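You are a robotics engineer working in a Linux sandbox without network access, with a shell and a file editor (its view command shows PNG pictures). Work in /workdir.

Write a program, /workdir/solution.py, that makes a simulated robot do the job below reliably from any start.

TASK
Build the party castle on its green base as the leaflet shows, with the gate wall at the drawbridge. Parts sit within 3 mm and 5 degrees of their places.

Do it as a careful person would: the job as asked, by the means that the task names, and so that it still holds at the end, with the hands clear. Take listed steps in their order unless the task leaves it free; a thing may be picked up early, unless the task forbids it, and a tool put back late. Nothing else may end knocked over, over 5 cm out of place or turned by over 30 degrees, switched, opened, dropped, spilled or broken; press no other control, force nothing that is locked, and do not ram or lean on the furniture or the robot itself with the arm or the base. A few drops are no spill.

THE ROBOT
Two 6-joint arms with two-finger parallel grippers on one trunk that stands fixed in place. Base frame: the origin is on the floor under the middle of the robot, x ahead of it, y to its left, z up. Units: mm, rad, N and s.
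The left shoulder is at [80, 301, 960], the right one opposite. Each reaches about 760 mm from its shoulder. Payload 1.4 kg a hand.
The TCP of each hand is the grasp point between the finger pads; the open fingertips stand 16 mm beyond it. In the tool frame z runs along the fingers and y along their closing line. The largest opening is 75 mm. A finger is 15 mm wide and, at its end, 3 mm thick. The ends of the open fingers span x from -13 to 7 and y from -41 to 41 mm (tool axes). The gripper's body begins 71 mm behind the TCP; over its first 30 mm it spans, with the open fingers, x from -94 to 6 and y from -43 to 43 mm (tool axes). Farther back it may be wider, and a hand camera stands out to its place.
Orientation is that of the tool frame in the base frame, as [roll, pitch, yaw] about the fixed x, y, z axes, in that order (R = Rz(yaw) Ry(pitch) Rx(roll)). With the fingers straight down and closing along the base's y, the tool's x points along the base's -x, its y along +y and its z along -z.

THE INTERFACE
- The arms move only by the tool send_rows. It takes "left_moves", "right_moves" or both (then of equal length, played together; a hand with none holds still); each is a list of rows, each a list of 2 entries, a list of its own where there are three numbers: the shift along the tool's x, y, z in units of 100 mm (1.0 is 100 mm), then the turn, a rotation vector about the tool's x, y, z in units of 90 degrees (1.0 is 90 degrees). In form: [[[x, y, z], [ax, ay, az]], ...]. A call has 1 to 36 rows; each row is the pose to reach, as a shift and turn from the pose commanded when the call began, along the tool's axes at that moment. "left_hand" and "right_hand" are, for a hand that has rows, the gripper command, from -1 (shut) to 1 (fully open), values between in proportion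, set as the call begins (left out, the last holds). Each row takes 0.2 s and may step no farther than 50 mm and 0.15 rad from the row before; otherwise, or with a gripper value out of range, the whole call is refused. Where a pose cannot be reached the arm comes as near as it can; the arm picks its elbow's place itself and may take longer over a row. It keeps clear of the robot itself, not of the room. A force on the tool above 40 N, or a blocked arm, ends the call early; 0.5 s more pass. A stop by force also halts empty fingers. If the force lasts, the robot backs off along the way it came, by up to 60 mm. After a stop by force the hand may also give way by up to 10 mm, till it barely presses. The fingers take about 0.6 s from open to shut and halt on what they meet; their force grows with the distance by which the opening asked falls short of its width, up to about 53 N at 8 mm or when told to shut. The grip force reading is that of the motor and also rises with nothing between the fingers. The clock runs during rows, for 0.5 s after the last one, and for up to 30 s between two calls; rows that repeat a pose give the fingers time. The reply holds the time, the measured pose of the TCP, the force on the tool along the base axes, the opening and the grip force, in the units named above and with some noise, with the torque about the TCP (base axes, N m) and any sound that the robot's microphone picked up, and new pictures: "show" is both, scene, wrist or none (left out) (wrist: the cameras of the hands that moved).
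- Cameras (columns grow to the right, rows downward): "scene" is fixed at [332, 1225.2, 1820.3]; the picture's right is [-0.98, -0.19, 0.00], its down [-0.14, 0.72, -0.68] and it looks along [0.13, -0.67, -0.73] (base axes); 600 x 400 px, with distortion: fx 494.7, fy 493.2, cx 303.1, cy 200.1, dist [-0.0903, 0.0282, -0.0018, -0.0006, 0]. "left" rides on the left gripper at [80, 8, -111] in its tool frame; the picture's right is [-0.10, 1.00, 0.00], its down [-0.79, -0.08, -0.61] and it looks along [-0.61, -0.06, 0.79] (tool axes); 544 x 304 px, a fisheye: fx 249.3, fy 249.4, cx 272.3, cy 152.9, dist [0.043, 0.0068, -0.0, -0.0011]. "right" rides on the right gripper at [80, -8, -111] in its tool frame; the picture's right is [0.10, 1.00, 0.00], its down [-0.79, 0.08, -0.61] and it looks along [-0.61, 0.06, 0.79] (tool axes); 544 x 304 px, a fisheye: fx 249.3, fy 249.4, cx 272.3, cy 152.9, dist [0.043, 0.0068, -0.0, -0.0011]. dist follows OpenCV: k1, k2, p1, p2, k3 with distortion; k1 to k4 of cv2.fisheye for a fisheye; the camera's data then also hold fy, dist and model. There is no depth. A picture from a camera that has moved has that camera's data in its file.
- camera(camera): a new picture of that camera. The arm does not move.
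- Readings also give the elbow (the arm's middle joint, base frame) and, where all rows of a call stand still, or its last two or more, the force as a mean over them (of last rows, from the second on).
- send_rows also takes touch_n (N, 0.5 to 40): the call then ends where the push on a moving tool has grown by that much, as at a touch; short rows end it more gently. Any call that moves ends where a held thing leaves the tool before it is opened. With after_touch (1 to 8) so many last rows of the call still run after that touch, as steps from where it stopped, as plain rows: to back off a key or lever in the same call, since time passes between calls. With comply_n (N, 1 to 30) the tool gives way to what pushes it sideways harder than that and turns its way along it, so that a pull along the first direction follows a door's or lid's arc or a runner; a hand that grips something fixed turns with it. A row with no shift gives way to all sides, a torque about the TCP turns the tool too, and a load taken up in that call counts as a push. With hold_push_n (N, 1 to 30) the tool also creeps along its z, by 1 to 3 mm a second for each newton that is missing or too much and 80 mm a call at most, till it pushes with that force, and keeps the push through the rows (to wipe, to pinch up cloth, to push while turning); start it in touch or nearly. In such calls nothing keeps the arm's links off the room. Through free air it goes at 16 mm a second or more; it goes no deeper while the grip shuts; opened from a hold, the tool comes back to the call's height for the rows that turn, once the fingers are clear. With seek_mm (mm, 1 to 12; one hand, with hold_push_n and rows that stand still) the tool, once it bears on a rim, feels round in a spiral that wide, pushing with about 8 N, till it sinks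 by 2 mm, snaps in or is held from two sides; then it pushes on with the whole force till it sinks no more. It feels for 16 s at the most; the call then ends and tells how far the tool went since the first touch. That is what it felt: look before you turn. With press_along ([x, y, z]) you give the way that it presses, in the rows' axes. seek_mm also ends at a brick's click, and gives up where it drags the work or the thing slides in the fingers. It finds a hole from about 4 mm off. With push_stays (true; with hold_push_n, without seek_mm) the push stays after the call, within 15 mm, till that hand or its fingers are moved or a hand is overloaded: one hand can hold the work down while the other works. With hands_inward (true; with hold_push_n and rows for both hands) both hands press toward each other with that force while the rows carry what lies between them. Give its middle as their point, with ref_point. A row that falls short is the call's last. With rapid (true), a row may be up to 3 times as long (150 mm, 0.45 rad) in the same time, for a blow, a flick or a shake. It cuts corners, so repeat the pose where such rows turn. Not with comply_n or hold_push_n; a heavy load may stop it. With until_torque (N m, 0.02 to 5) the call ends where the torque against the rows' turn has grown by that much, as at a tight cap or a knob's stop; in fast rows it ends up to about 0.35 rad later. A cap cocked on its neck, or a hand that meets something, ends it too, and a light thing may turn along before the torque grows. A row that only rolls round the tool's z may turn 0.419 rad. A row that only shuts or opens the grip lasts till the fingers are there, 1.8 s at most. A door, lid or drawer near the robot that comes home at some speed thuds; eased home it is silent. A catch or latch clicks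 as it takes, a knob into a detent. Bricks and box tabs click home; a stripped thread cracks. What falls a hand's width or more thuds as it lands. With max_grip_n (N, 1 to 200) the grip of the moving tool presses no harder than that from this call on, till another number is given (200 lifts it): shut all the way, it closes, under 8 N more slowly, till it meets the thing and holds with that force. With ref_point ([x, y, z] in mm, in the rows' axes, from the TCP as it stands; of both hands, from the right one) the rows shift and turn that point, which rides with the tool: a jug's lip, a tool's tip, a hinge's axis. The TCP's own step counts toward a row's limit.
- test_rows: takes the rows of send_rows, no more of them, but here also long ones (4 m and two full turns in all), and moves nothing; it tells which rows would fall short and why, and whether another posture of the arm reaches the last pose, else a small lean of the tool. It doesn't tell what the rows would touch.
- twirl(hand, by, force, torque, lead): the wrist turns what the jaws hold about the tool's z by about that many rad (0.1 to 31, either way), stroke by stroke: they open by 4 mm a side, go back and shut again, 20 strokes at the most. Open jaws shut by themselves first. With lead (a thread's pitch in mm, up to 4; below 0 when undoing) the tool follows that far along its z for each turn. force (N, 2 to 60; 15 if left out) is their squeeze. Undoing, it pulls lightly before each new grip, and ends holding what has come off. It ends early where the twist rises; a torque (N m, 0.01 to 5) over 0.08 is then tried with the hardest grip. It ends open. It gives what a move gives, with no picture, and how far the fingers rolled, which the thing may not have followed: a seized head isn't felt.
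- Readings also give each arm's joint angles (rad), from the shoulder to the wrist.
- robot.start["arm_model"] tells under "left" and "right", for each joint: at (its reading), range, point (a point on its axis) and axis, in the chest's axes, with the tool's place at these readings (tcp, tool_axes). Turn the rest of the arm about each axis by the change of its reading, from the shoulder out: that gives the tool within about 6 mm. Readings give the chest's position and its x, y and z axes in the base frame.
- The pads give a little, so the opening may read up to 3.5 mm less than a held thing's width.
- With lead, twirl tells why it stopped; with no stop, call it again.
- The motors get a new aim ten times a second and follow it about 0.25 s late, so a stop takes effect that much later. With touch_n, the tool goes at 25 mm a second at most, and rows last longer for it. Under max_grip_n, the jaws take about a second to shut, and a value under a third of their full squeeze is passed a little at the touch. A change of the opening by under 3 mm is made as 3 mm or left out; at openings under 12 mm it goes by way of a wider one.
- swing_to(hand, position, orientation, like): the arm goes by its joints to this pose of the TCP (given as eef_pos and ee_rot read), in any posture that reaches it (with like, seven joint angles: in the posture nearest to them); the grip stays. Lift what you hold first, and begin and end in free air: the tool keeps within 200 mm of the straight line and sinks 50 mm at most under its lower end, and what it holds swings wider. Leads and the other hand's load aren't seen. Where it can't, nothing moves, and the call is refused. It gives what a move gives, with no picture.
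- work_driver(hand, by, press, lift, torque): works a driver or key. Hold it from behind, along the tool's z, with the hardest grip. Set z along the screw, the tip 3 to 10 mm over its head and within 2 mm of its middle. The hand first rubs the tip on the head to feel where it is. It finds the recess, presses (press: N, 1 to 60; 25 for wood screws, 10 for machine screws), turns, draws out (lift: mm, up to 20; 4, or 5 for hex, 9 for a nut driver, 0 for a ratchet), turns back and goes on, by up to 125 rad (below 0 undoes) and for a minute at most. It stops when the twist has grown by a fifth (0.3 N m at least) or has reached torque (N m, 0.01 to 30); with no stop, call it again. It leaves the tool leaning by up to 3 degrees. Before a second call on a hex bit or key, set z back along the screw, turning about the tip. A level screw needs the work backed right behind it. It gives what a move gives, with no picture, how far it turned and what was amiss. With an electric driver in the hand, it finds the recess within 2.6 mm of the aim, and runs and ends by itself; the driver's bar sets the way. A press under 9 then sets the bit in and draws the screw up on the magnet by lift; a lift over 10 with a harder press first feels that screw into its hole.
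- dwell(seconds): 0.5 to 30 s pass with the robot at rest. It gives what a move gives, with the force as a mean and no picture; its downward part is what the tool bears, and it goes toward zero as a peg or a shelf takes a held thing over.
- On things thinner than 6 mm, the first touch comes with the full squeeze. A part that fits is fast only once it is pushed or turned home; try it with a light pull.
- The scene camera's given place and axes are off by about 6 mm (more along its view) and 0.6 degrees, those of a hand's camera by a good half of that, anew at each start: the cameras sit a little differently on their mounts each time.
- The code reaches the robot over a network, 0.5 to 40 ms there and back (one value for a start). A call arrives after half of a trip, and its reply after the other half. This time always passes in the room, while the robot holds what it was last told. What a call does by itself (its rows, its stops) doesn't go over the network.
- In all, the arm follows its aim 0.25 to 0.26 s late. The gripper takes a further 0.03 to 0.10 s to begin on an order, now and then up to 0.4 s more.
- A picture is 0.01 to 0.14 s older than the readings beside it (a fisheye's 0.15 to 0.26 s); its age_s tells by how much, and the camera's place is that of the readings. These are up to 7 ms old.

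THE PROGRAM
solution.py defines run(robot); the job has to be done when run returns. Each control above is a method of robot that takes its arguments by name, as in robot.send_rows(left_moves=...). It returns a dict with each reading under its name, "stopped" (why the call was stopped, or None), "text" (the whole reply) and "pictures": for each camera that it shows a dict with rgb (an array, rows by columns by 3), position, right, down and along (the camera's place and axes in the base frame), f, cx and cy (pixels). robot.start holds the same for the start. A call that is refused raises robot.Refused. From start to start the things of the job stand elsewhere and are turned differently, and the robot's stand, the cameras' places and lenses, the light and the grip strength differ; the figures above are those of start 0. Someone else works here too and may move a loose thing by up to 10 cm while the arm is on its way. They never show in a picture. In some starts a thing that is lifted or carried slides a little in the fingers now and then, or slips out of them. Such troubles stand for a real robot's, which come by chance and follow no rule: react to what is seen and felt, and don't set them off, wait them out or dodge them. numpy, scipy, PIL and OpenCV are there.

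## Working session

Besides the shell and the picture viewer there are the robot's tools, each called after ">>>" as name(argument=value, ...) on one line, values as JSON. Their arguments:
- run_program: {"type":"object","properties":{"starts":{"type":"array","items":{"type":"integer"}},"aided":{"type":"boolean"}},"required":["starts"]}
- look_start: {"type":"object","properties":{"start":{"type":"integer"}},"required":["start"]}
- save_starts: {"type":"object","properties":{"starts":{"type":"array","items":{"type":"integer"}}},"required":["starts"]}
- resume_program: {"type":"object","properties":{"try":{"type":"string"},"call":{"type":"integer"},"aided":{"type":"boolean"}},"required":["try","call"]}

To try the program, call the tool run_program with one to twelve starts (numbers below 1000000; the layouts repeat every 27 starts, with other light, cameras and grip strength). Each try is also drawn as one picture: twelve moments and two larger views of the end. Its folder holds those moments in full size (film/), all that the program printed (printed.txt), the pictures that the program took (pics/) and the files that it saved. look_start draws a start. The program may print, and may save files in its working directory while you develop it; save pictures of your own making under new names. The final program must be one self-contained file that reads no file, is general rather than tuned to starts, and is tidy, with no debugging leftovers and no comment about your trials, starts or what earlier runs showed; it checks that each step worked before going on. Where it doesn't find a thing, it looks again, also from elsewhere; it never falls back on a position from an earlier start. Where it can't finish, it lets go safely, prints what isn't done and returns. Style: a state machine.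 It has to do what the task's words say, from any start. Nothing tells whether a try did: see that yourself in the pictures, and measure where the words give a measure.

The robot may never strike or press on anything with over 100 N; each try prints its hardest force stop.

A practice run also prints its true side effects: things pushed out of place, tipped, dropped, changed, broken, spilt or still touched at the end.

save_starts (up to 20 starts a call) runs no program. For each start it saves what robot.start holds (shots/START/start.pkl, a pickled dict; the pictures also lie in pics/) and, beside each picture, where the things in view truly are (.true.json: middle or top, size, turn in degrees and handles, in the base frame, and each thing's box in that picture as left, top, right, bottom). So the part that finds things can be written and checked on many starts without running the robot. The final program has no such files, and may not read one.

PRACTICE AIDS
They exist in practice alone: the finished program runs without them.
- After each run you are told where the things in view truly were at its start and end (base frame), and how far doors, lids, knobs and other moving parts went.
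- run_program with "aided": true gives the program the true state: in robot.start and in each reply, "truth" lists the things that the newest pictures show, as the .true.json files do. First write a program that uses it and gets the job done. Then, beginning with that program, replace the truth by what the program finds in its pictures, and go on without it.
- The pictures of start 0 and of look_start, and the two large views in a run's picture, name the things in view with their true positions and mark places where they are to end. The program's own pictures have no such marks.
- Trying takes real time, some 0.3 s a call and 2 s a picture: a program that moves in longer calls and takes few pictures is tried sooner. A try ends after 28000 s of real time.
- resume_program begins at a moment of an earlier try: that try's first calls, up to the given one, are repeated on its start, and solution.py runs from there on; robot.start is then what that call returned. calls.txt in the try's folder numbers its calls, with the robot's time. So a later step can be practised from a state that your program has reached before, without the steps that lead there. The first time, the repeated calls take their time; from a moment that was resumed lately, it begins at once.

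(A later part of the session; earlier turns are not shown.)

```bash
cd /workdir && cat src/z_builder.py
```

```text
# ---------------------------------------------------------------- the job, state by state

MOST_STEPS, MOST_TROUBLES = 500, 40
MOST_TWIST, MOST_TURNS = 2.4 * DEG, 9  # how far a pennant may point off its way, and how often it is turned back
MOST_POSTS = 3  # how many places the watching camera tries before it makes do with a poor view


class Builder(Workshop):
    """The state machine: each state does one step, checks it, and returns the next state.

    prepare > take_stock > choose > approach > grasp > carry > post_observer > line_up > push_home > check_place > choose ...
    A part that can't be put in as it can be taken goes by way of set_down. Doubt about the castle leads to inspect, and any
    trouble to recover. In the end each flag goes through check_flag, and through reach_flag > turn_flag till it points its way.
    """

    def __init__(self, robot):
        super().__init__(robot)
        self.refused = robot.Refused
        self.troubles = 0
        self.failures = collections.Counter()  # how often each thing that was tried has gone wrong
        self.calibrated = False
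        self.searching = True  # whether parts have to be looked for
        self.doubtful = False  # whether the castle has to be looked over
        self.clues = []  # where parts were last seen that are no longer there
        self.unchecked = []  # the slots whose flags have not yet been seen to point their way
        self.views, self.posts = [], []
        self.slot = self.part = self.take = self.rest = self.origin = self.change = self.excess = None

    @property
    def arm(self):
        return self.take.arm

    @property
    def twist(self):
        """How far the flag in hand points off the way that the leaflet shows."""
        return yaw_of(self.part.stance)

    def run(self, state):
        for _ in range(MOST_STEPS):
            try:
                state = state()
            except (Trouble, self.refused) as trouble:
                print(f"{state.__name__}: {trouble}")
                self.troubles += 1
                state = self.recover
            if state is None or self.troubles >= MOST_TROUBLES:
                break
        self.finish()

    # ---- getting to know the table

    def prepare(self):
        for arm in self.arms:
            arm.synchronise()
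            arm.grip(FULL_OPENING, 1)
        for arm in self.arms:
            self.park(arm)
        pose = self.find_base()
        if pose is None:
            raise Trouble("the base is not to be seen")
        self.base = Thing("base", pose)
        self.views = self.calibrate()
        if not self.views:
            raise Trouble("the pictures of the base don't agree")
        self.calibrated = True
        return self.take_stock

    def take_stock(self):
        """Looks for the parts that are missing: near where they were last seen, then all over the table."""
        self.fences.append(LOW)
        rounds = [[spot + offset[:2] for spot in self.clues for offset in ring]
                  for ring in ([(0, 0), (40, 40)], circle(110, 0, 5))] * bool(self.clues)
        for spots in rounds + [SURVEY, np.add(SURVEY, (45, -50))]:
            self.views += self.survey(spots)
            self.recognise(self.views)
            if not self.missing():
                break
        self.fence_in()
        self.views, self.clues, self.searching = [], [], False
        return self.choose

    def forget(self, things):
        """Notes that things are not where they were thought to be."""
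        parts = [part for part in self.parts if part in things]
        self.parts = [part for part in self.parts if part not in parts]
        self.placed = {slot: part for slot, part in self.placed.items() if part not in parts}
        self.views, self.clues = [], self.clues + [part.centre[:2] for part in parts]
        self.searching |= bool(parts)
        self.doubtful |= self.base in things
        return self.choose

    def inspect(self):
        """Looks the castle over from several sides; what is not in its place has to be found and put in again."""
        for arm in self.arms:
            self.park(arm)
        views = [view for arm in self.free_arms() for view in self.base_views(arm, 4 // len(self.free_arms()))]
        absent = self.check_castle(views)
        if self.base in absent:
            pose = self.find_base()
            if pose is None:
                raise Trouble("the base is not to be seen")
            change = pose @ inverse(self.base.pose)
            for thing in [self.base, *self.placed.values()]:
                thing.pose = change @ thing.pose
            return self.inspect
        self.forget(absent)
        self.doubtful, self.unchecked = False, list(FLAGS)
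        return self.choose

    # ---- planning

    def open_slots(self):
        """The empty slots of the first step of the leaflet that has any."""
        return next(filter(None, ([slot for slot in step if slot not in self.placed] for step in STEPS)), [])

    def choose(self):
        """Picks the next slot, the part for it and the way to take that."""
        if self.doubtful:
            return self.inspect
        if self.take and self.arm.load:
            return self.carry if self.rest is None else self.set_down
        if self.searching:
            return self.take_stock
        slots = self.open_slots()
        if not slots:
            return self.check_flag if self.unchecked else None
        picks = {part: self.ways_to_take(part) for part in self.loose() if any(slot.kind == part.kind for slot in slots)}
        now, later = {}, {}
        for slot in slots:
            others = [Thing(other.kind, self.base.pose @ other.pose) for other in slots if other is not slot]
            now[slot], later[slot] = (put_options(self.arms, self.obstacles() + more, slot.kind, slot_ways(self.base, slot))
                                      for more in ([], others))
        pairs = [(slot, part) for slot in slots for part in picks if part.kind == slot.kind and not self.blocked(slot, part)]
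        for self.slot, self.part in ranked_jobs(*({(slot, part): rough_cost(picks[part], puts[slot]) for slot, part in pairs}
                                                  for puts in (now, later))):
            plan = (*cheapest(picks[self.part], now[self.slot]), None)
            if plan[0] > HANDLING[self.part.kind].regrasp + 4:
                plan = min(plan, self.staging(picks[self.part], now[self.slot]), key=lambda each: each[0])
            cost, self.take, self.rest = plan
            if np.isfinite(cost):
                return self.approach
        if picks and self.failures[tuple(slots)] < 2:
            self.failures[tuple(slots)] += 1
            return self.forget(picks)
        return None

    def ways_to_take(self, part):
        options = pick_options(self.arms, self.obstacles(part), part, self.lift_for(part))
        for key, take in options.details.items():
            options.costs[key] += 6 * self.failures[part, take.arm, id(take.grasp)]
        return options

    def lift_for(self, part):
        """How far a part has to rise to be free: more if it is stuck in the castle."""
        inside = (abs(apply(inverse(self.base.pose), part.centre)[:2]) < 100).all()
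        return max(LIFT, BASE_TOP + TOWER_TOP + HOVER - part.pose[2, 3]) if inside and part.kind in ("wall", "gate") else LIFT

    def staging(self, pick, put):
        """The best plan by way of up to three set-downs: its cost, the first take and the first pose to set the part down in."""
        best, poses, stages, regrasp = (np.inf, None, None), [], [], pick.handling.regrasp
        if np.isfinite(pick.costs.min() + put.costs.min()):
            for more in filter(None, itertools.islice(self.free_rests(self.part), 20)):
                poses += more
                stages += [put_options(self.arms, self.obstacles(self.part), self.part.kind, [Way(pose, [LIFT], 0.0)]) for pose in more]
                costs = np.array([(stage.costs + pick.handling.costs).ravel() for stage in stages])
                hops = np.array([regrasp + (own + costs).min(1) for own in costs])
                onward = np.array([cheapest(stage, put)[0] for stage in stages])
                for _ in range(2):
                    onward = np.minimum(onward, (hops + onward).min(1))
                firsts = [cheapest(pick, stage) for stage in stages]
                best = min(((first + regrasp + rest, take, pose) for (first, take), rest, pose in zip(firsts, onward, poses)),
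                           key=lambda plan: plan[0])
                if best[0] < 2 * regrasp:
                    break
        return best

    # ---- taking a part

    def approach(self):
        """Looks at the part and its neighbours from above, before the hand goes down among them."""
        arm, part = self.arm, self.part
        part.pose = self.take.pose
        self.park(arm.other)
        near = arm.calibration.backward(backed_off(part.pose @ self.take.tool, BACK_OFF))
        self.views = self.look_from(arm, self.vantages(arm, np.add(circle(65, 0, 8), part.centre), (210, 330),
                                                       lambda postures, eyes: stride(postures, near) - eyes[:, 2], [LOW]))
        absent = self.gone(self.views[0]) if self.views else []
        if absent:
            return self.forget(absent)
        arm.grip(self.take.opening, 3)
        return self.grasp

    def grasp(self):
        """Brings the fingers round the part, looking on the way, shuts them and lifts it."""
        arm, part, take = self.arm, self.part, self.take
        self.failures[part, arm, id(take.grasp)] += 1
        level = abs(part.pose[2, :3]).max() > 0.9999 and part.kind != "flag"
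        belief = Belief(part, spread([5, 5, 2], [0.7 if level else 4] * 2 + [0.1 if "roof" in part.kind else 4]))
        if self.views:
            self.confirm(part, self.views, belief)
        self.move(arm, arm.calibration.backward(backed_off(part.pose @ take.tool, BACK_OFF)))
        for distance, pace in ((20, 16), (0, 9)):
            self.views.append(arm.look())
            if self.confirm(part, self.views, belief, (10, 5, 2.5, 1.5), 0.58 if self.failures[part.kind] < 3 else 0.3) is False:
                self.failures[part.kind] += 1
                self.back_off(arm)
                return self.forget([part])
            arm.line(backed_off(part.pose @ take.tool, distance), pace)
        self.confirm(part, self.views + [arm.look()], belief, (6, 3, 1.5))
        if norm(difference(arm.tool, part.pose @ take.tool)[:3]) > 2.0:
            arm.trim(part.pose @ take.tool)
        self.views = []
        wedged = take.skew > RACK_PLAY and part.kind in ("wall", "gate")
        arm.grip(0, 7, max_grip_n=HANDLING[part.kind].force)
        if not wedged and not self.holding():
            arm.grip(0, 5)
            if not self.holding():
                raise Trouble(f"the fingers stop at {arm.opening:.1f} mm on the {part.kind}")
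        arm.load, arm.release, self.origin = part, min(take.opening, take.grasp.width + 18), arm.tool
        arm.hold = arm.first_hold = squared(inverse(arm.tool) @ part.pose, take.grasp)
        lifted = shifted(self.origin, Z * take.lift)
        arm.line(lifted, 12)
        if wedged:  # the rack tips up with the wall at first, and lets go as that is drawn on
            arm.line(shifted(lifted, (15 + 2 * take.skew / DEG) * part.pose[:3, 2]), 8)
        arm.grip(0, 3)
        self.check_hold()
        self.failures[part, arm, id(take.grasp)] -= 1
        return self.choose

    def holding(self):
        return -3.6 < self.arm.opening - self.take.grasp.width < 1.0

    def check_hold(self):
        """Makes sure that the part is in the fingers; a tower shows the hand's own camera how it sits there."""
        arm, part = self.arm, self.part
        if not self.holding():
            raise Trouble(f"the {part.kind} is not held as it should be")
        if part.kind == "tower":
            self.find_slide(arm, [arm.look()])
            arm.hold = inverse(arm.tool) @ part.pose

    # ---- putting it down to take it anew

    def set_down(self):
        """Puts the held part down as planned, or else on any free spot, or else back where it was taken."""
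        arm, part = self.arm, self.part
        self.park(arm.other)
        planned = [] if self.rest is None else [[self.rest]]
        ways = (best_way(arm, self.obstacles(), [Way(pose, [LIFT], 0.0) for pose in poses])
                for poses in itertools.chain(planned, self.free_rests(part)) if poses)
        way = next(filter(None, ways), None)
        if way:
            self.move(arm, arm.calibration.backward(shifted(way.pose, Z * LIFT) @ inverse(arm.hold)))
            self.check_hold()
            rest, tool = way.pose, way.pose @ inverse(arm.hold)
        else:
            self.failures[part, arm, id(self.take.grasp)] += 1
            rest, tool = self.origin @ arm.first_hold, self.origin
            self.move(arm, arm.calibration.backward(shifted(tool, Z * self.take.lift)))
        arm.line(shifted(tool, -Z * 5), 9)
        self.let_go()
        part.pose = rest
        if self.confirm(part, [arm.look()], Belief(part, spread(4, 3))) is False:
            return self.forget([part])
        self.straighten(part)
        return self.choose

    def let_go(self):
        arm = self.arm
        arm.load = None
        arm.grip(arm.release, 4)
        self.back_off(arm)

    # ---- putting it in its place

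    def carry(self):
        """Brings the part over its slot, high enough to be clear even if it has slid down in the fingers."""
        arm, part = self.arm, self.part
        self.park(arm.other)
        slots = [slot for slot in self.open_slots() if slot.kind == part.kind and not self.blocked(slot, part)]
        for self.slot in sorted(slots, key=lambda slot, planned=self.slot: slot is not planned):
            way = best_way(arm, self.obstacles(), slot_ways(self.base, self.slot))
            if way:
                self.change, self.posts = inverse(self.base.pose @ self.slot.pose) @ way.pose, []
                postures = arm.calibration.backward(np.array([shifted(self.entry(), Z * (HOVER + more)) for more in (20, 10, 0)])
                                                    @ inverse(arm.hold))
                free = (arm.calibration.leeway(postures) > 0) & (self.space(arm).clearance(np.nan_to_num(postures)) > SNUG)
                self.move(arm, postures[free.argmax() if free.any() else -1])
                return self.post_observer
        return self.set_down

    def post_observer(self):
        """Brings the other arm's camera to where it sees the part and its slot from the side."""
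        arm, part, slot = self.arm, self.part, self.slot
        goal = self.seat(slot) @ self.change
        tools = np.array([shifted(goal, Z * rise) for rise in (0, slot.depth / 2, slot.depth + 2 * HOVER)]) @ inverse(arm.hold)
        postures = arm.calibration.backward(np.array([*tools, backed_off(tools[0], BACK_OFF)]))
        swept = [body for posture in postures[~np.isnan(postures).any(1)] for body in arm.bodies(posture, arm.release)]
        mouth, hand = self.entry()[:3, 3], arm.bodies()
        facing = unit((arm.camera(arm.joints).pose[:3, 3] - mouth) * [1, 1, 0])
        marks = [self.placed[support] for support in slot.supports] or [self.base]

        def awkwardness(_, eyes):
            ways = unit(eyes - mouth)
            tried = sum(np.maximum(0, 300 - 600 * norm(ways - unit(post - mouth))) for post in self.posts)
            return norm(eyes - mouth) + 200 * abs(ways @ facing) + 300 * abs(ways[..., 2] - 0.55) + tried

        def clarity(posture):
            camera = arm.other.camera(posture)
            counts = [(norm(apply(body.pose, Sighting(camera, body, self.things() + hand + [part]).points) - mouth) < 95).sum()
                      for body in [part, *marks]]
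            return 1 / np.mean(1 / (np.array(counts) + 1.0)) / (100 + awkwardness(posture, camera.pose[:3, 3])) ** 2

        arm.other.grip(0, 1, max_grip_n=10)
        found = self.vantages(arm.other, np.add(circle(50, 0, 8), mouth), (170, 400), awkwardness, swept + [Body(goal, part.shape)])
        self.look_from(arm.other, sorted(itertools.islice(found, 40), key=clarity, reverse=True))
        self.posts.append(arm.other.camera(arm.other.joints).pose[:3, 3])
        return self.line_up

    def entry(self):
        """The held part's pose as it is about to enter its slot."""
        goal = self.seat(self.slot) @ self.change
        return goal @ frame(Z * (self.slot.depth - self.change[2, 3]) / self.change[2, 2])

    def measure(self, free=True):
        """Finds how the held part stands to the castle, with both cameras; tells whether the watching one shows it well.
        While the part is `free` of its slot, it is looked for wherever it may have slid to."""
        arm, part, mount = self.arm, self.part, self.arm.calibration.mount
        if not self.holding():
            raise Trouble(f"the {part.kind} has slipped out")
        views = [arm.look(), arm.other.look()]
        part.pose = arm.tool @ arm.hold
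        absent = self.check_castle(views, part)
        self.doubtful |= bool(absent)
        if self.base in absent or any(self.placed[support] in absent for support in self.slot.supports):
            raise Trouble("the castle is not as it was")
        part.pose = expected = views[0].pose @ inverse(mount) @ arm.hold
        if free:
            self.find_slide(arm, views)
        hold = squared(mount @ inverse(views[0].pose) @ part.pose, self.take.grasp)
        part.pose = views[0].pose @ inverse(mount) @ hold
        doubt = turned_weight(FLAG_HOLD_DOUBT, part.pose) if part.kind == "flag" else turned_weight(HOLD_DOUBT, arm.tool)
        belief = Belief(part, doubt, inverse(mount) @ hold, views[0])
        sightings = self.fit_castle(views, part, belief)
        count, share = agreement([sighting for sighting in sightings if sighting.view is views[1]], part)
        if shown(sightings, part):
            arm.hold = mount @ inverse(views[0].pose) @ part.pose
        else:
            askew, part.pose = shown(sightings, part, 0.5) is False, expected
            if askew and len(self.posts) > 1 and HANDLING[part.kind].sturdy:
                raise Trouble(f"the {part.kind} doesn't sit in the fingers as it should")
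        return count >= 15 and share > 0.55 or len(self.posts) >= MOST_POSTS

    def line_up(self):
        """Corrects the hand till a dip of the shoulder would take the part into its slot, and makes that dip."""
        arm, part, handling = self.arm, self.part, HANDLING[self.part.kind]
        chosen, strains = None, []
        if not self.measure():
            return self.post_observer
        for attempt in range(22):
            if chosen is None:
                joints = arm.calibration.backward(nudge(self.entry(), difference(arm.tool @ arm.hold, part.pose)) @ inverse(arm.hold))
                if not arm.calibration.leeway(joints) > -0.1:
                    break
                arm.shake_to(joints + SHOULDER * HOVER / arm.slopes()[2, 1])
                strains.append(arm.aim - arm.read)
            if not self.measure():
                return self.post_observer
            entry = self.entry()
            angle, pose = arm.dipped(entry[2, 3])
            miss = handling.weights * difference(pose, entry)
            if max(abs(miss[:3] @ entry[:3, :2]).max() + abs(miss[5]), *abs(miss[3:5])) < handling.play * (1 + attempt / 30):
                arm.dip(angle - 4 / arm.slopes()[2, 1])
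                self.measure()
                miss = difference(part.pose, self.entry())
                if miss[2] < -1.8 and norm(miss[:2]) < 3.5 and norm(miss[3:5]) < 6 * DEG:
                    return self.push_home
                chosen = None
                continue
            chosen, step = finest_step(handling.weights[:, None] * arm.slopes(), miss, handling.play)
            if chosen is not None:
                arm.shake(arm.read + step + np.nansum(strains, 0) / (0.5 + np.isfinite(strains).sum(0)), chosen)
                strains.append(np.where(chosen, arm.aim - arm.read, np.nan))
        raise Trouble(f"the {self.slot.name} doesn't go in")

    def push_home(self):
        arm, part, slot = self.arm, self.part, self.slot
        for beyond, near in ((3, 1.5), (3, 2.5), (6, min(slot.depth / 2, 15))):
            goal = self.seat(slot) @ self.change @ frame(-Z * beyond)
            arm.line(nudge(arm.tool, difference(goal @ inverse(arm.hold), part.pose @ inverse(arm.hold))), 10)
            self.measure(free=False)
            if part.pose[2, 3] < (self.seat(slot) @ self.change)[2, 3] + near:
                self.let_go()
                return self.check_place
        raise Trouble(f"the {slot.name} sticks")

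    def check_place(self):
        """Looks at the part with the hand drawn back; it counts as placed only if it is seen to be home."""
        arm, part, slot = self.arm, self.part, self.slot
        views = [arm.look(), arm.other.look()]
        seat = self.seat(slot)
        part.pose = nearest_like(seat @ standing(0, 0, 0, yaw_of(self.change)), part.kind, seat)
        part.stance = slot.pose
        self.doubtful |= bool(self.check_castle(views, part))
        if slot in FLAGS:
            self.find_twist(slot, part, views)
        sightings = [each for each in self.fit_castle(views, part, Belief(part, spread(2, 3))) if each.body is part]
        if shown(sightings, part) is False:
            self.doubtful = True
            return self.forget([part])
        middle = Z * np.mean([*(point[2] for each in sightings for point in each.points[each.found]), part.shape.centre[2]])
        miss = apply(part.pose, middle) - apply(self.seat(slot), middle)
        if miss[2] > 2.3 or norm(miss[:2]) > 4 or lean_of(part.pose) > (12 if slot in FLAGS else 7) * DEG:
            raise Trouble(f"the {slot.name} is not home")
        self.placed[slot] = part
        self.doubtful |= not self.open_slots()
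        return self.choose

    # ---- turning a flag

    def check_flag(self):
        """Measures which way the next flag points, with the nearer arm's camera, and with the other's too if that is unclear."""
        self.slot, views = self.unchecked[0], []
        flag = self.part = self.placed[self.slot]
        for arm in sorted(self.arms, key=lambda arm: norm(flag.centre - hub(arm.sign))):
            views += self.flag_views(arm, flag)
            if self.look_at_flag(views) > 0.7 and len(views) > 1:
                break
        if abs(self.twist) > MOST_TWIST and self.failures[self.slot] < MOST_TURNS:
            return self.reach_flag
        self.unchecked.remove(self.slot)
        return self.choose

    def look_at_flag(self, views):
        """Finds how the flag stands; returns the share of its edges that the pictures show there."""
        self.doubtful |= bool(self.check_castle(views, self.part))
        if self.doubtful:
            raise Trouble("the castle is not as it was")
        return self.find_twist(self.slot, self.part, views)

    def reach_flag(self):
        """Brings the open fingers round the pennant of a flag that points the wrong way."""
        self.failures[self.slot] += 1
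        flag, self.excess = self.part, self.twist
        take = way_to_turn(self.arms, self.obstacles(flag), flag, self.excess)
        if take is None:
            raise Trouble(f"the {self.slot.name} is out of reach")
        self.take, arm, tool = take, take.arm, take.pose @ take.tool
        self.park(arm.other)
        arm.release = FULL_OPENING
        arm.grip(FULL_OPENING, 3)
        self.move(arm, arm.calibration.backward(backed_off(tool, BACK_OFF)))
        arm.line(nudge(tool, difference(arm.tool, self.watch_flag())), 10)
        return self.turn_flag

    def watch_flag(self):
        """Finds how the flag stands; returns the tool's pose as the castle shows it."""
        views = [self.arm.look()]
        self.look_at_flag(views)
        return views[0].pose @ inverse(self.arm.calibration.mount)

    def turn_flag(self):
        """Closes one finger against the pennant, a little farther each time, till that points the right way."""
        arm, flag, side, lag = self.arm, self.part, np.sign(self.excess), -2.0
        tool = self.watch_flag()
        aim = self.twist - self.excess  # how the right way looks from here
        for share in (0.6, 0.8, 0.9, 1, 1, 1, 1):
            goal = flag.pose @ turn(Z, share * (aim - self.twist))
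            width = touching(tool, goal, side) - lag
            if side * (self.twist - aim) < MOST_TWIST / 2 or abs(aim) > 12 * DEG or not width > 12:
                break
            for opening in (width + 5, width, FULL_OPENING):
                arm.grip(opening, 4, max_grip_n=3)
            flag.pose, flag.stance = goal, inverse(self.base.pose) @ goal
            tool = self.watch_flag()
            lag = touching(tool, flag.pose, side) - width
        self.let_go()
        return self.choose

    # ---- when things go wrong, and the end

    def recover(self):
        """Gets the hands clear, and goes on from what they hold."""
        if not self.calibrated:
            return self.prepare
        if self.take is None:
            return self.choose
        arm, part = self.arm, self.part
        if arm.load:
            arm.grip(0, 4)
            if not self.holding():
                self.let_go()
                self.doubtful = bool(self.placed)
                return self.forget([part])
            self.try_move(arm.other, arm.other.parked)
            self.rise(arm)
            self.failures[part] += 1
            if self.failures[part] % 3 == 0 and HANDLING[part.kind].sturdy:
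                self.failures[part, arm, id(self.take.grasp)] += 1
                return self.set_down
        elif part.distance(arm.tool[None, :3, 3])[0] < 25:
            arm.release = self.take.opening
            self.let_go()
        return self.choose

    def finish(self):
        """Puts down what is still held, takes the hands away and reports."""
        steps = [self.set_down] * bool(self.take and self.arm.load) + [functools.partial(self.park, arm) for arm in self.arms]
        for step in steps:
            try:
                step()
            except (Trouble, self.refused) as trouble:
                print(f"finish: {trouble}")
        undone = [slot.name for step in STEPS for slot in step
                  if slot not in self.placed or abs(yaw_of(inverse(slot.pose) @ self.placed[slot].stance)) > 5 * DEG]
        print("Not done: " + ", ".join(undone) if undone else "The castle is built.")


def run(robot):
    builder = Builder(robot)
    builder.run(builder.prepare)
```

```bash
cd /workdir && cat src/y_workshop.py
```

```text
# ---------------------------------------------------------------- the robot at its table

KIT = collections.Counter(slot.kind for step in STEPS for slot in step)
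LOW = Body(np.eye(4), Shape([box((170, 1500), (-1500, 1500), (600, 852))]))  # where things not yet seen may stand
FAR = Body(np.eye(4), Shape([box((560, 1500), (-1500, 1500), (600, 1500))]))
ASIDE = Body(np.eye(4), Shape([box((-500, 250), (690, 1500), (600, 1090))]))  # where a chair may stand before the table
# The wall behind the table and the furniture beyond its right end, in the frame of the rack.
BEYOND = Shape([box((450, 1500), (-1500, 1500), (-100, 800)), box((170, 1500), (-1500, -242), (-100, 800))])
SURVEY = [(260, 300), (260, 560), (440, 600), (450, 330), (640, 590), (650, 360), (560, 470), (330, 440),
          (270, -180), (280, -400), (460, -420), (460, -200), (650, -350), (620, -160), (370, -300)]
CAMERA_DOUBT = spread(3, 0.7)
HOLD_DOUBT, SLIDE_DOUBT = spread([1.5, 0.3, 1.5], [0.6, 2.5, 0.6]), spread([3, 0.5, 3], [1.2, 5, 1.2])
FLAG_HOLD_DOUBT = spread([1.5, 0.8, 1.5], [1.0, 2.5, 2.0])  # a flag can turn on its pole between the pads
IN_PLACE = spread([0.5, 0.5, 0.3], [0.6, 0.6, 1.5])
FLAG_LEAN = frame(Z * FLAG_DEPTH / 2) @ turn(Y, 3.4 * DEG) @ frame(-Z * FLAG_DEPTH / 2)  # its pennant tips it in its hole


def turned_weight(weight, pose):
    """A weight matrix given along a pose's axes, along the outer axes."""
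    axes = np.kron(np.eye(2), pose[:3, :3])
    return axes @ weight @ axes.T


class Workshop:
    """Both arms, what is known of the things round them, and the moves and looks that every step is made of."""

    def __init__(self, robot):
        self.arms = [Arm(robot, side) for side in SIDES]
        self.arms[0].other, self.arms[1].other = self.arms[::-1]
        self.chance = np.random.default_rng(0)
        self.base = None
        self.parts = []
        self.placed = {}  # the part in each slot that is filled
        self.fixtures = []
        self.fences = [LOW, FAR, ASIDE]

    # ---- what is where

    def things(self):
        held = [arm.load for arm in self.arms]
        return [thing for thing in [self.base, *self.parts] if thing and thing not in held]

    def free_arms(self):
        return [arm for arm in self.arms if not arm.load]

    def loose(self):
        return [part for part in self.things()[1:] if part not in self.placed.values()]

    def missing(self):
        return KIT - collections.Counter(part.kind for part in self.parts)

    def obstacles(self, without=None):
        lowered = [Body(shifted(fixture.pose, -Z * TOUCH), fixture.shape) for fixture in self.fixtures]
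        return [TABLE_TOP, *self.fences, *lowered, *(thing for thing in self.things() if thing is not without)]

    def fence_in(self):
        """Fences off the room round the table, as what has been found on it shows where that stands."""
        fixtures = {fixture.kind: fixture.pose for fixture in self.fixtures}
        edge = min(body.corners[:, 1].min() for body in self.things() + self.fixtures)
        front = min(body.corners[:, 0].min() for body in [self.base, *self.fixtures]) - 80
        rack = fixtures.get("rack", standing(390, edge + 215, TABLE))
        self.fences = [Body(standing(*rack[:3, 3], wrap(yaw_of(rack), math.pi)), BEYOND), Body(frame(X * (front - 250)), ASIDE.shape)]
        if "leaflet" not in fixtures:
            self.fences.append(Body(frame(X * 120), FAR.shape))

    def ground(self, points, margin=0.0):
        """The height of the table, board or base under each point; with a margin, points near an edge count as beyond it."""
        heights = np.full(len(points), TABLE)
        for body in [self.base, *(fixture for fixture in self.fixtures if fixture.kind in HOLDERS)]:
            half = body.shape.solids[0].corners.max(0)[:2]
            inside = (abs(apply(inverse(body.pose), points)[:, :2]) < half - margin).all(1)
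            heights[inside] = BASE_TOP if body is self.base else TABLE + BOARD_HEIGHT
        return heights

    def straighten(self, part):
        """Takes the small errors out of a loose part's pose that show in how it rests."""
        axes = part.pose[:3, :3]
        nearest = axes[:, abs(axes[2]).argmax()] * np.sign(axes[2, abs(axes[2]).argmax()])
        if nearest[2] > math.cos(5 * DEG):
            part.pose = nudge(part.pose, np.concatenate([np.zeros(3), cross(nearest, Z)]))
        corners = part.corners
        part.pose = shifted(part.pose, Z * np.clip((self.ground(corners, 5) - corners[:, 2]).max(), 0, 6))

    def seat(self, slot):
        """Where a part has to go, as the parts that are to hold it stand."""
        pose = self.base.pose @ slot.pose
        if not slot.supports:
            return pose
        mouth, spots, moved = pose[:3, 3] + Z * slot.depth, [], []
        for support in slot.supports:
            due = self.base.pose @ support.pose
            spots.append(mouth + 0.73 * (due[:3, 3] - mouth) * [1, 1, 0])
            moved.append(apply(self.placed[support].pose @ inverse(due), spots[-1]))
        twist = cross(unit(spots[-1] - spots[0]), unit(moved[-1] - moved[0])) * Z
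        return nudge(pose, np.concatenate([np.mean(moved, 0) - np.mean(spots, 0), twist]))

    def blocked(self, slot, part):
        """Whether another loose part is in a part's way into a slot."""
        skin = apply(self.seat(slot), part_balls(part.shape)[..., :3].reshape(-1, 3))
        return any(other.distance(skin + Z * rise).min() < 0 for other in self.loose() if other is not part for rise in (0, slot.depth))

    def free_rests(self, part):
        """Poses in which a part could be set down on flat, free spots, the roomiest spot first."""
        grid = np.array(list(itertools.product(np.arange(200.0, 640, 15), np.arange(-480.0, 640, 15), [TABLE])))
        outline = ConvexHull(np.vstack([body.corners for body in self.fixtures + self.things()])[:, :2]).equations
        grid = grid[(grid[:, :2] @ outline[:, :2].T + outline[:, 2]).max(1) < -40]
        grid[:, 2] = self.ground(grid)
        flat = np.all([self.ground(grid + offset) == grid[:, 2] for offset in circle(42, 0, 12)], 0)
        grid = grid[flat & (grid[:, 2] < BASE_TOP)]
        room = np.min([body.distance(grid + Z * 16) for body in self.things() + self.fences if body is not part]
                      + [np.where(height > 12, np.inf, height) for height in (body.distance(grid + Z * 16) + 6 for body in self.fixtures)], 0)
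        merit = np.minimum(room, 110) - 0.25 * np.min([abs(norm((grid - hub(sign))[:, :2]) - 390) for sign in SIDES.values()], 0)
        merit[room < 48] = -np.inf
        while len(grid) and np.isfinite(merit.max()):
            spot = grid[merit.argmax()]
            merit[norm(grid - spot) < 60] = -np.inf
            rests = [resting(part.kind, lean) for lean, _ in HANDLING[part.kind].rests]
            poses = [standing(*spot, yaw * DEG) @ shifted(rest, -apply(rest, part.shape.centre) * [1, 1, 0])
                     for rest, (_, yaw) in zip(rests, HANDLING[part.kind].rests)]
            skin = part_balls(part.shape)[..., :3].reshape(-1, 3)
            yield [pose for pose in poses if min(body.distance(apply(pose, skin) + Z * 10).min()
                                                 for body in self.obstacles(part)) > 9]

    # ---- moving

    def space(self, arm, more=()):
        """Everything that an arm has to keep clear of as things stand."""
        other = arm.other.bodies() + ([arm.other.load] if arm.other.load else [])
        return Space(arm, [*self.obstacles(), *other, *more], arm.opening, arm.load and Body(arm.hold, arm.load.shape))

    def try_move(self, arm, posture):
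        """Takes an arm to a posture, if there is a free way."""
        if arm.adrift:
            arm.synchronise()
        found = route(self.space(arm), arm.joints, posture, self.chance)
        if found:
            arm.follow(found[0], np.clip(10 + found[1], 14, 44))
            arm.adrift |= (abs(arm.aim - arm.read) > 3 * DRAG).any()
        return bool(found)

    def move(self, arm, posture):
        if not self.try_move(arm, posture):
            raise Trouble(f"no free way for the {arm.side} arm")

    def rise(self, arm):
        """Lifts a hand straight up, as far as it needs to come free with what it holds."""
        tools, postures = arm.within_reach(shifted(arm.tool, Z * 128))
        best = self.space(arm).clearance(postures, 9.0).argmax()
        if best:
            arm.line(tools[best], 12)

    def back_off(self, arm):
        """Draws the fingers away from a part, half upward and half back; at the limit of its reach, in the way that is left."""
        tool = arm.tool
        goals = [backed_off(tool, BACK_OFF), shifted(tool, Z * BACK_OFF), tool @ frame(-Z * BACK_OFF)]
        tools = max((arm.within_reach(goal)[0] for goal in goals), key=lambda tools: min(len(tools), 10))
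        if len(tools) > 1:
            arm.line(tools[-1], 14)

    def park(self, arm):
        """Takes an arm to its place at the side; if it is hemmed in, the other arm gives way first."""
        if stride(arm.parked, arm.joints) > 30:
            if not self.try_move(arm, arm.parked):
                self.rise(arm)
                self.try_move(arm.other, arm.other.parked)
                self.move(arm, arm.parked)
            arm.synchronise()

    # ---- looking

    def vantages(self, arm, points, distances, cost, more=()):
        """Free postures that have the points in the picture, in the order of cost(postures, eyes)."""
        postures, eyes = lookouts(arm, np.mean(points, 0), *distances, self.chance)
        space, order, room = self.space(arm, more), np.argsort(cost(postures, eyes)), ROOMY + 20 * bool(more)
        for first in range(0, len(order), 40):
            batch = postures[order[first:first + 40]]
            for posture in batch[space.clearance(batch, room) >= room]:
                if arm.camera(posture).unhidden(points, () if more else arm.other.bodies()).mean() > 0.85:
                    yield posture

    def look_from(self, arm, postures):
        """A picture from the first of some postures that the arm can get to, in a list; or an empty list."""
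        for posture in itertools.islice(postures, 3):
            if self.try_move(arm, posture):
                return [arm.look()]
        return []

    def look_down(self, arm, spot, radius, distances):
        """A picture of a spot from as steeply above as the arm conveniently can."""
        return self.look_from(arm, self.vantages(arm, np.add(circle(radius, 0, 8), spot), distances, lambda postures, eyes: (
            0.25 * stride(postures, arm.joints) + 400 * np.arccos(unit(eyes - spot)[:, 2]))))

    def find_base(self):
        for (x, y), arm in itertools.product([(440, 55), (520, 150), (360, -50), (400, 200), (520, -80)], self.free_arms()):
            views = self.look_down(arm, (x, y, BASE_TOP), 150, (400, 470))
            pose = spot_base(views[0]) if views else None
            self.park(arm)
            if pose is not None:
                return pose
        return None

    def base_views(self, arm, count):
        """Pictures of the base and what stands on it, from postures as unlike one another as can be."""
        taken, views = [arm.joints], []
        top = max(thing.corners[:, 2].max() for thing in [self.base, *self.placed.values()]) - BASE_TOP
        rim = apply(self.base.pose, circle(90, 0.3 * top, 8) + circle(90, top, 8))
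        for _ in range(count):
            views += self.look_from(arm, self.vantages(arm, rim, np.add((170, 380), top / 2), lambda postures, eyes: (
                0.2 * stride(postures, taken[-1]) - np.min([stride(postures, earlier) for earlier in taken], 0))))
            taken.append(arm.joints)
        self.park(arm)
        return views

    def flag_views(self, arm, flag):
        """Pictures slantwise onto either face of a flag's pennant, which show best where that points."""
        middle, views = apply(flag.pose, (14, 0, FLAG_HEIGHT - 14)), []

        def awkwardness(side, postures, eyes):
            ahead, aside, up = (unit(eyes - middle) @ flag.pose[:3, :3]).T
            return 0.1 * stride(postures, arm.joints) + 600 * abs(aside - side / 2) + 200 * np.maximum(0, -ahead) - 100 * up

        self.park(arm.other)
        for side in (-1, 1):
            views += self.look_from(arm, self.vantages(arm, np.add(circle(45, 0, 8), middle), (170, 270),
                                                       functools.partial(awkwardness, side)))
        return views

    def calibrate(self):
        """Finds where each camera sits from its view of the fingers, and each arm's errors from views of the base.
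        Returns the pictures, if enough of them agree."""
        views = []
        for arm in self.arms:
            own = self.base_views(arm, 12)
            first, fingers = own[0], Body(np.eye(4), hand_shape(round(arm.opening)))
            screens = first.screens
            for view in own:
                view.pose, view.screens, view.gripper = arm.given_mount, [], Body(frame((0, 0, -1000)), fingers.shape)
            fit(own[:8], [fingers], [Belief(first, spread(3, 0.35))]
                + [Belief(view, spread(0.001, 0.001), np.eye(4), first) for view in own[1:8]], reaches=(12, 8, 4, 2, 1.5))
            arm.calibration.mount = first.pose
            for view in own:
                view.screens, view.gripper = screens, arm.gripper()
            views += own
        for reaches in ((25, 15, 8, 4, 2, 1.5), (12, 8, 4, 2, 1.5), (8, 4, 2, 1.5)):
            fixes = []
            for view in views:
                view.pose = view.arm.calibration.camera(view.read, view.strain)
                sightings, covariances = fit([view], [self.base], [Belief(view, spread(15, 4))], reaches=reaches)
                count, share = agreement(sightings, self.base)
                if count > 150 and share > 0.7:
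                    fixes.append(base_fix(view.arm.calibration, view, self.base, covariances[view]))
            if not fixes:
                return []
            misses = calibrate([arm.calibration for arm in self.arms], fixes, self.base)
        for view in views:
            view.pose = view.arm.calibration.camera(view.read, view.strain)
        agreed = [sum(miss < 8 for fix, miss in zip(fixes, misses) if fix.calibration is arm.calibration) for arm in self.arms]
        return views if min(agreed) >= 7 else []

    def survey(self, spots):
        """Pictures of spots on the table, each by the arm on its side."""
        views = []
        for arm in self.arms:
            own = [(x, y, TABLE + 40) for x, y in spots if (y - 40) * arm.sign > 0]
            if own:
                self.park(arm.other)
                arm.grip(0, 1, max_grip_n=10)
            for spot in own:
                views += self.look_down(arm, spot, 80, (270, 400))
        return views

    def recognise(self, views):
        """Adds the parts and fixtures that are not yet known and that the pictures show."""
        for kind in ("leaflet", "gate", "rack", "wall", "rack", "blue roof", "purple roof", "tower", "flag", "stand", "flag"):
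            known = self.things() + self.fixtures
            if kind in FIXTURES and not any(fixture.kind == kind for fixture in self.fixtures):
                self.fixtures += search(kind, 1, views, known)
            elif self.missing()[kind]:
                self.parts += search(kind, self.missing()[kind], views, known)
        for part in self.loose():
            self.straighten(part)

    def confirm(self, thing, views, belief, reaches=(16, 10, 5, 2.5, 1.5), least=0.3):
        """Fits a thing to pictures, as the last of them has it. It keeps its pose if it is not there, or (None) if
        they can't tell."""
        before, earlier = thing.pose, [copy.copy(view) for view in views[:-1]]
        beliefs = [belief] + [Belief(view, spread(1.5, 0.3)) for view in earlier]
        sightings = fit(earlier + views[-1:], [thing], beliefs, self.things() + self.fixtures, reaches)[0]
        verdict = shown(sightings[-1:], thing, least)
        if not verdict:
            thing.pose = before
        return verdict

    def best_fit(self, part, starts, views, weight, enough):
        """Puts a part where it fits the pictures best: where it is thought to be, or else near one of some other poses.
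        Returns the share of its edges that are found there; the search ends where that is `enough`."""
        fits, expected = [], part.pose
        for part.pose in [expected, *starts]:
            sightings = fit(views, [part], [Belief(part, weight)], self.things(), (8, 4, 2, 1.5))[0]
            count, total = sum(each.agreeing() for each in sightings), sum(len(each.points) for each in sightings)
            surprise = 10 * bool(fits) + min(20, norm(difference(part.pose, expected)[3:]) / DEG)
            fits.append((1.8 * count - 0.8 * total - surprise, part.pose, count / max(1, total)))
            if agreement(sightings[-1:], part)[1] > enough:
                break
        _, part.pose, share = max(fits, key=lambda entry: entry[0])
        return share

    def find_slide(self, arm, views):
        """Looks for the held part wherever it may have slid to since it was taken."""
        tool = arm.load.pose @ inverse(arm.hold)
        closing, pads = tool[:3, 1], tool @ frame(Z * 6)
        starts = [shifted(pads @ turn(Y, angle * DEG) @ frame(-Z * 6) @ arm.first_hold, distance * (closing * closing[2] - Z))
                  for angle in (0, -10, 10, -20, 20) for distance in (0, 7, -7, 14, 21, 28)]
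        self.best_fit(arm.load, starts, views, turned_weight(SLIDE_DOUBT, tool), 0.72)

    def find_twist(self, slot, flag, views):
        """Looks for a flag in its roof whichever way its pennant may point, and notes how it stands."""
        seat = self.seat(slot)
        flag.pose, *starts = (standing(*seat[:3, 3], yaw_of(flag.pose) + angle * DEG) @ FLAG_LEAN
                              for angle in sorted(range(-180, 180, 12), key=abs))
        share = self.best_fit(flag, starts, views, spread(0.7, [1.5, 1.5, 6]), 0.85)
        flag.stance = inverse(self.base.pose) @ flag.pose
        return share

    def gone(self, view):
        """The loose things that a picture should show and doesn't."""
        absent = []
        for part in self.loose() + [self.base] * (not self.placed):
            pose = part.pose
            if norm(part.centre - view.pose[:3, 3]) < 420 and view.shows(part.corners).mean() > 0.6:
                if self.confirm(part, [view], Belief(part, spread(5, 4))) is False or norm(difference(part.pose, pose)[:3]) > 14:
                    absent.append(part)
                part.pose = pose
        return absent

    def castle_beliefs(self, views):
        """What is known of the cameras, the base and the parts on it before they are fitted to pictures."""
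        base = self.base
        return ([Belief(view, CAMERA_DOUBT) for view in views] + [Belief(base, spread([2, 2, 0.05], [0.05, 0.05, 0.7]))]
                + [Belief(part, IN_PLACE, part.stance, base) for part in self.placed.values()])

    def fit_castle(self, views, part=None, belief=None):
        """Fits the cameras and the castle to pictures, and then a part too if its belief is given; returns the sightings."""
        built, beliefs = [self.base, *self.placed.values()], self.castle_beliefs(views)
        others = [*self.things(), *self.fixtures, *([part] if part else [])]
        if belief:
            return fit(views, built + [part], beliefs + [belief], others, (6, 3, 2, 1.5))[0]
        return fit(views, built, beliefs, others, (16, 8, 4, 2))[0]

    def check_castle(self, views, part=None):
        """Fits the cameras and the castle to pictures; returns the pieces of it that they should show and don't."""
        sightings = self.fit_castle(views, part)
        unsure = [(slot, flag) for slot, flag in self.placed.items() if slot in FLAGS and shown(sightings, flag) is False]
        for slot, flag in unsure:
            self.find_twist(slot, flag, views)
        if unsure:
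            sightings = self.fit_castle(views, part)
        return [body for body in [self.base, *self.placed.values()] if shown(sightings, body) is False]
```

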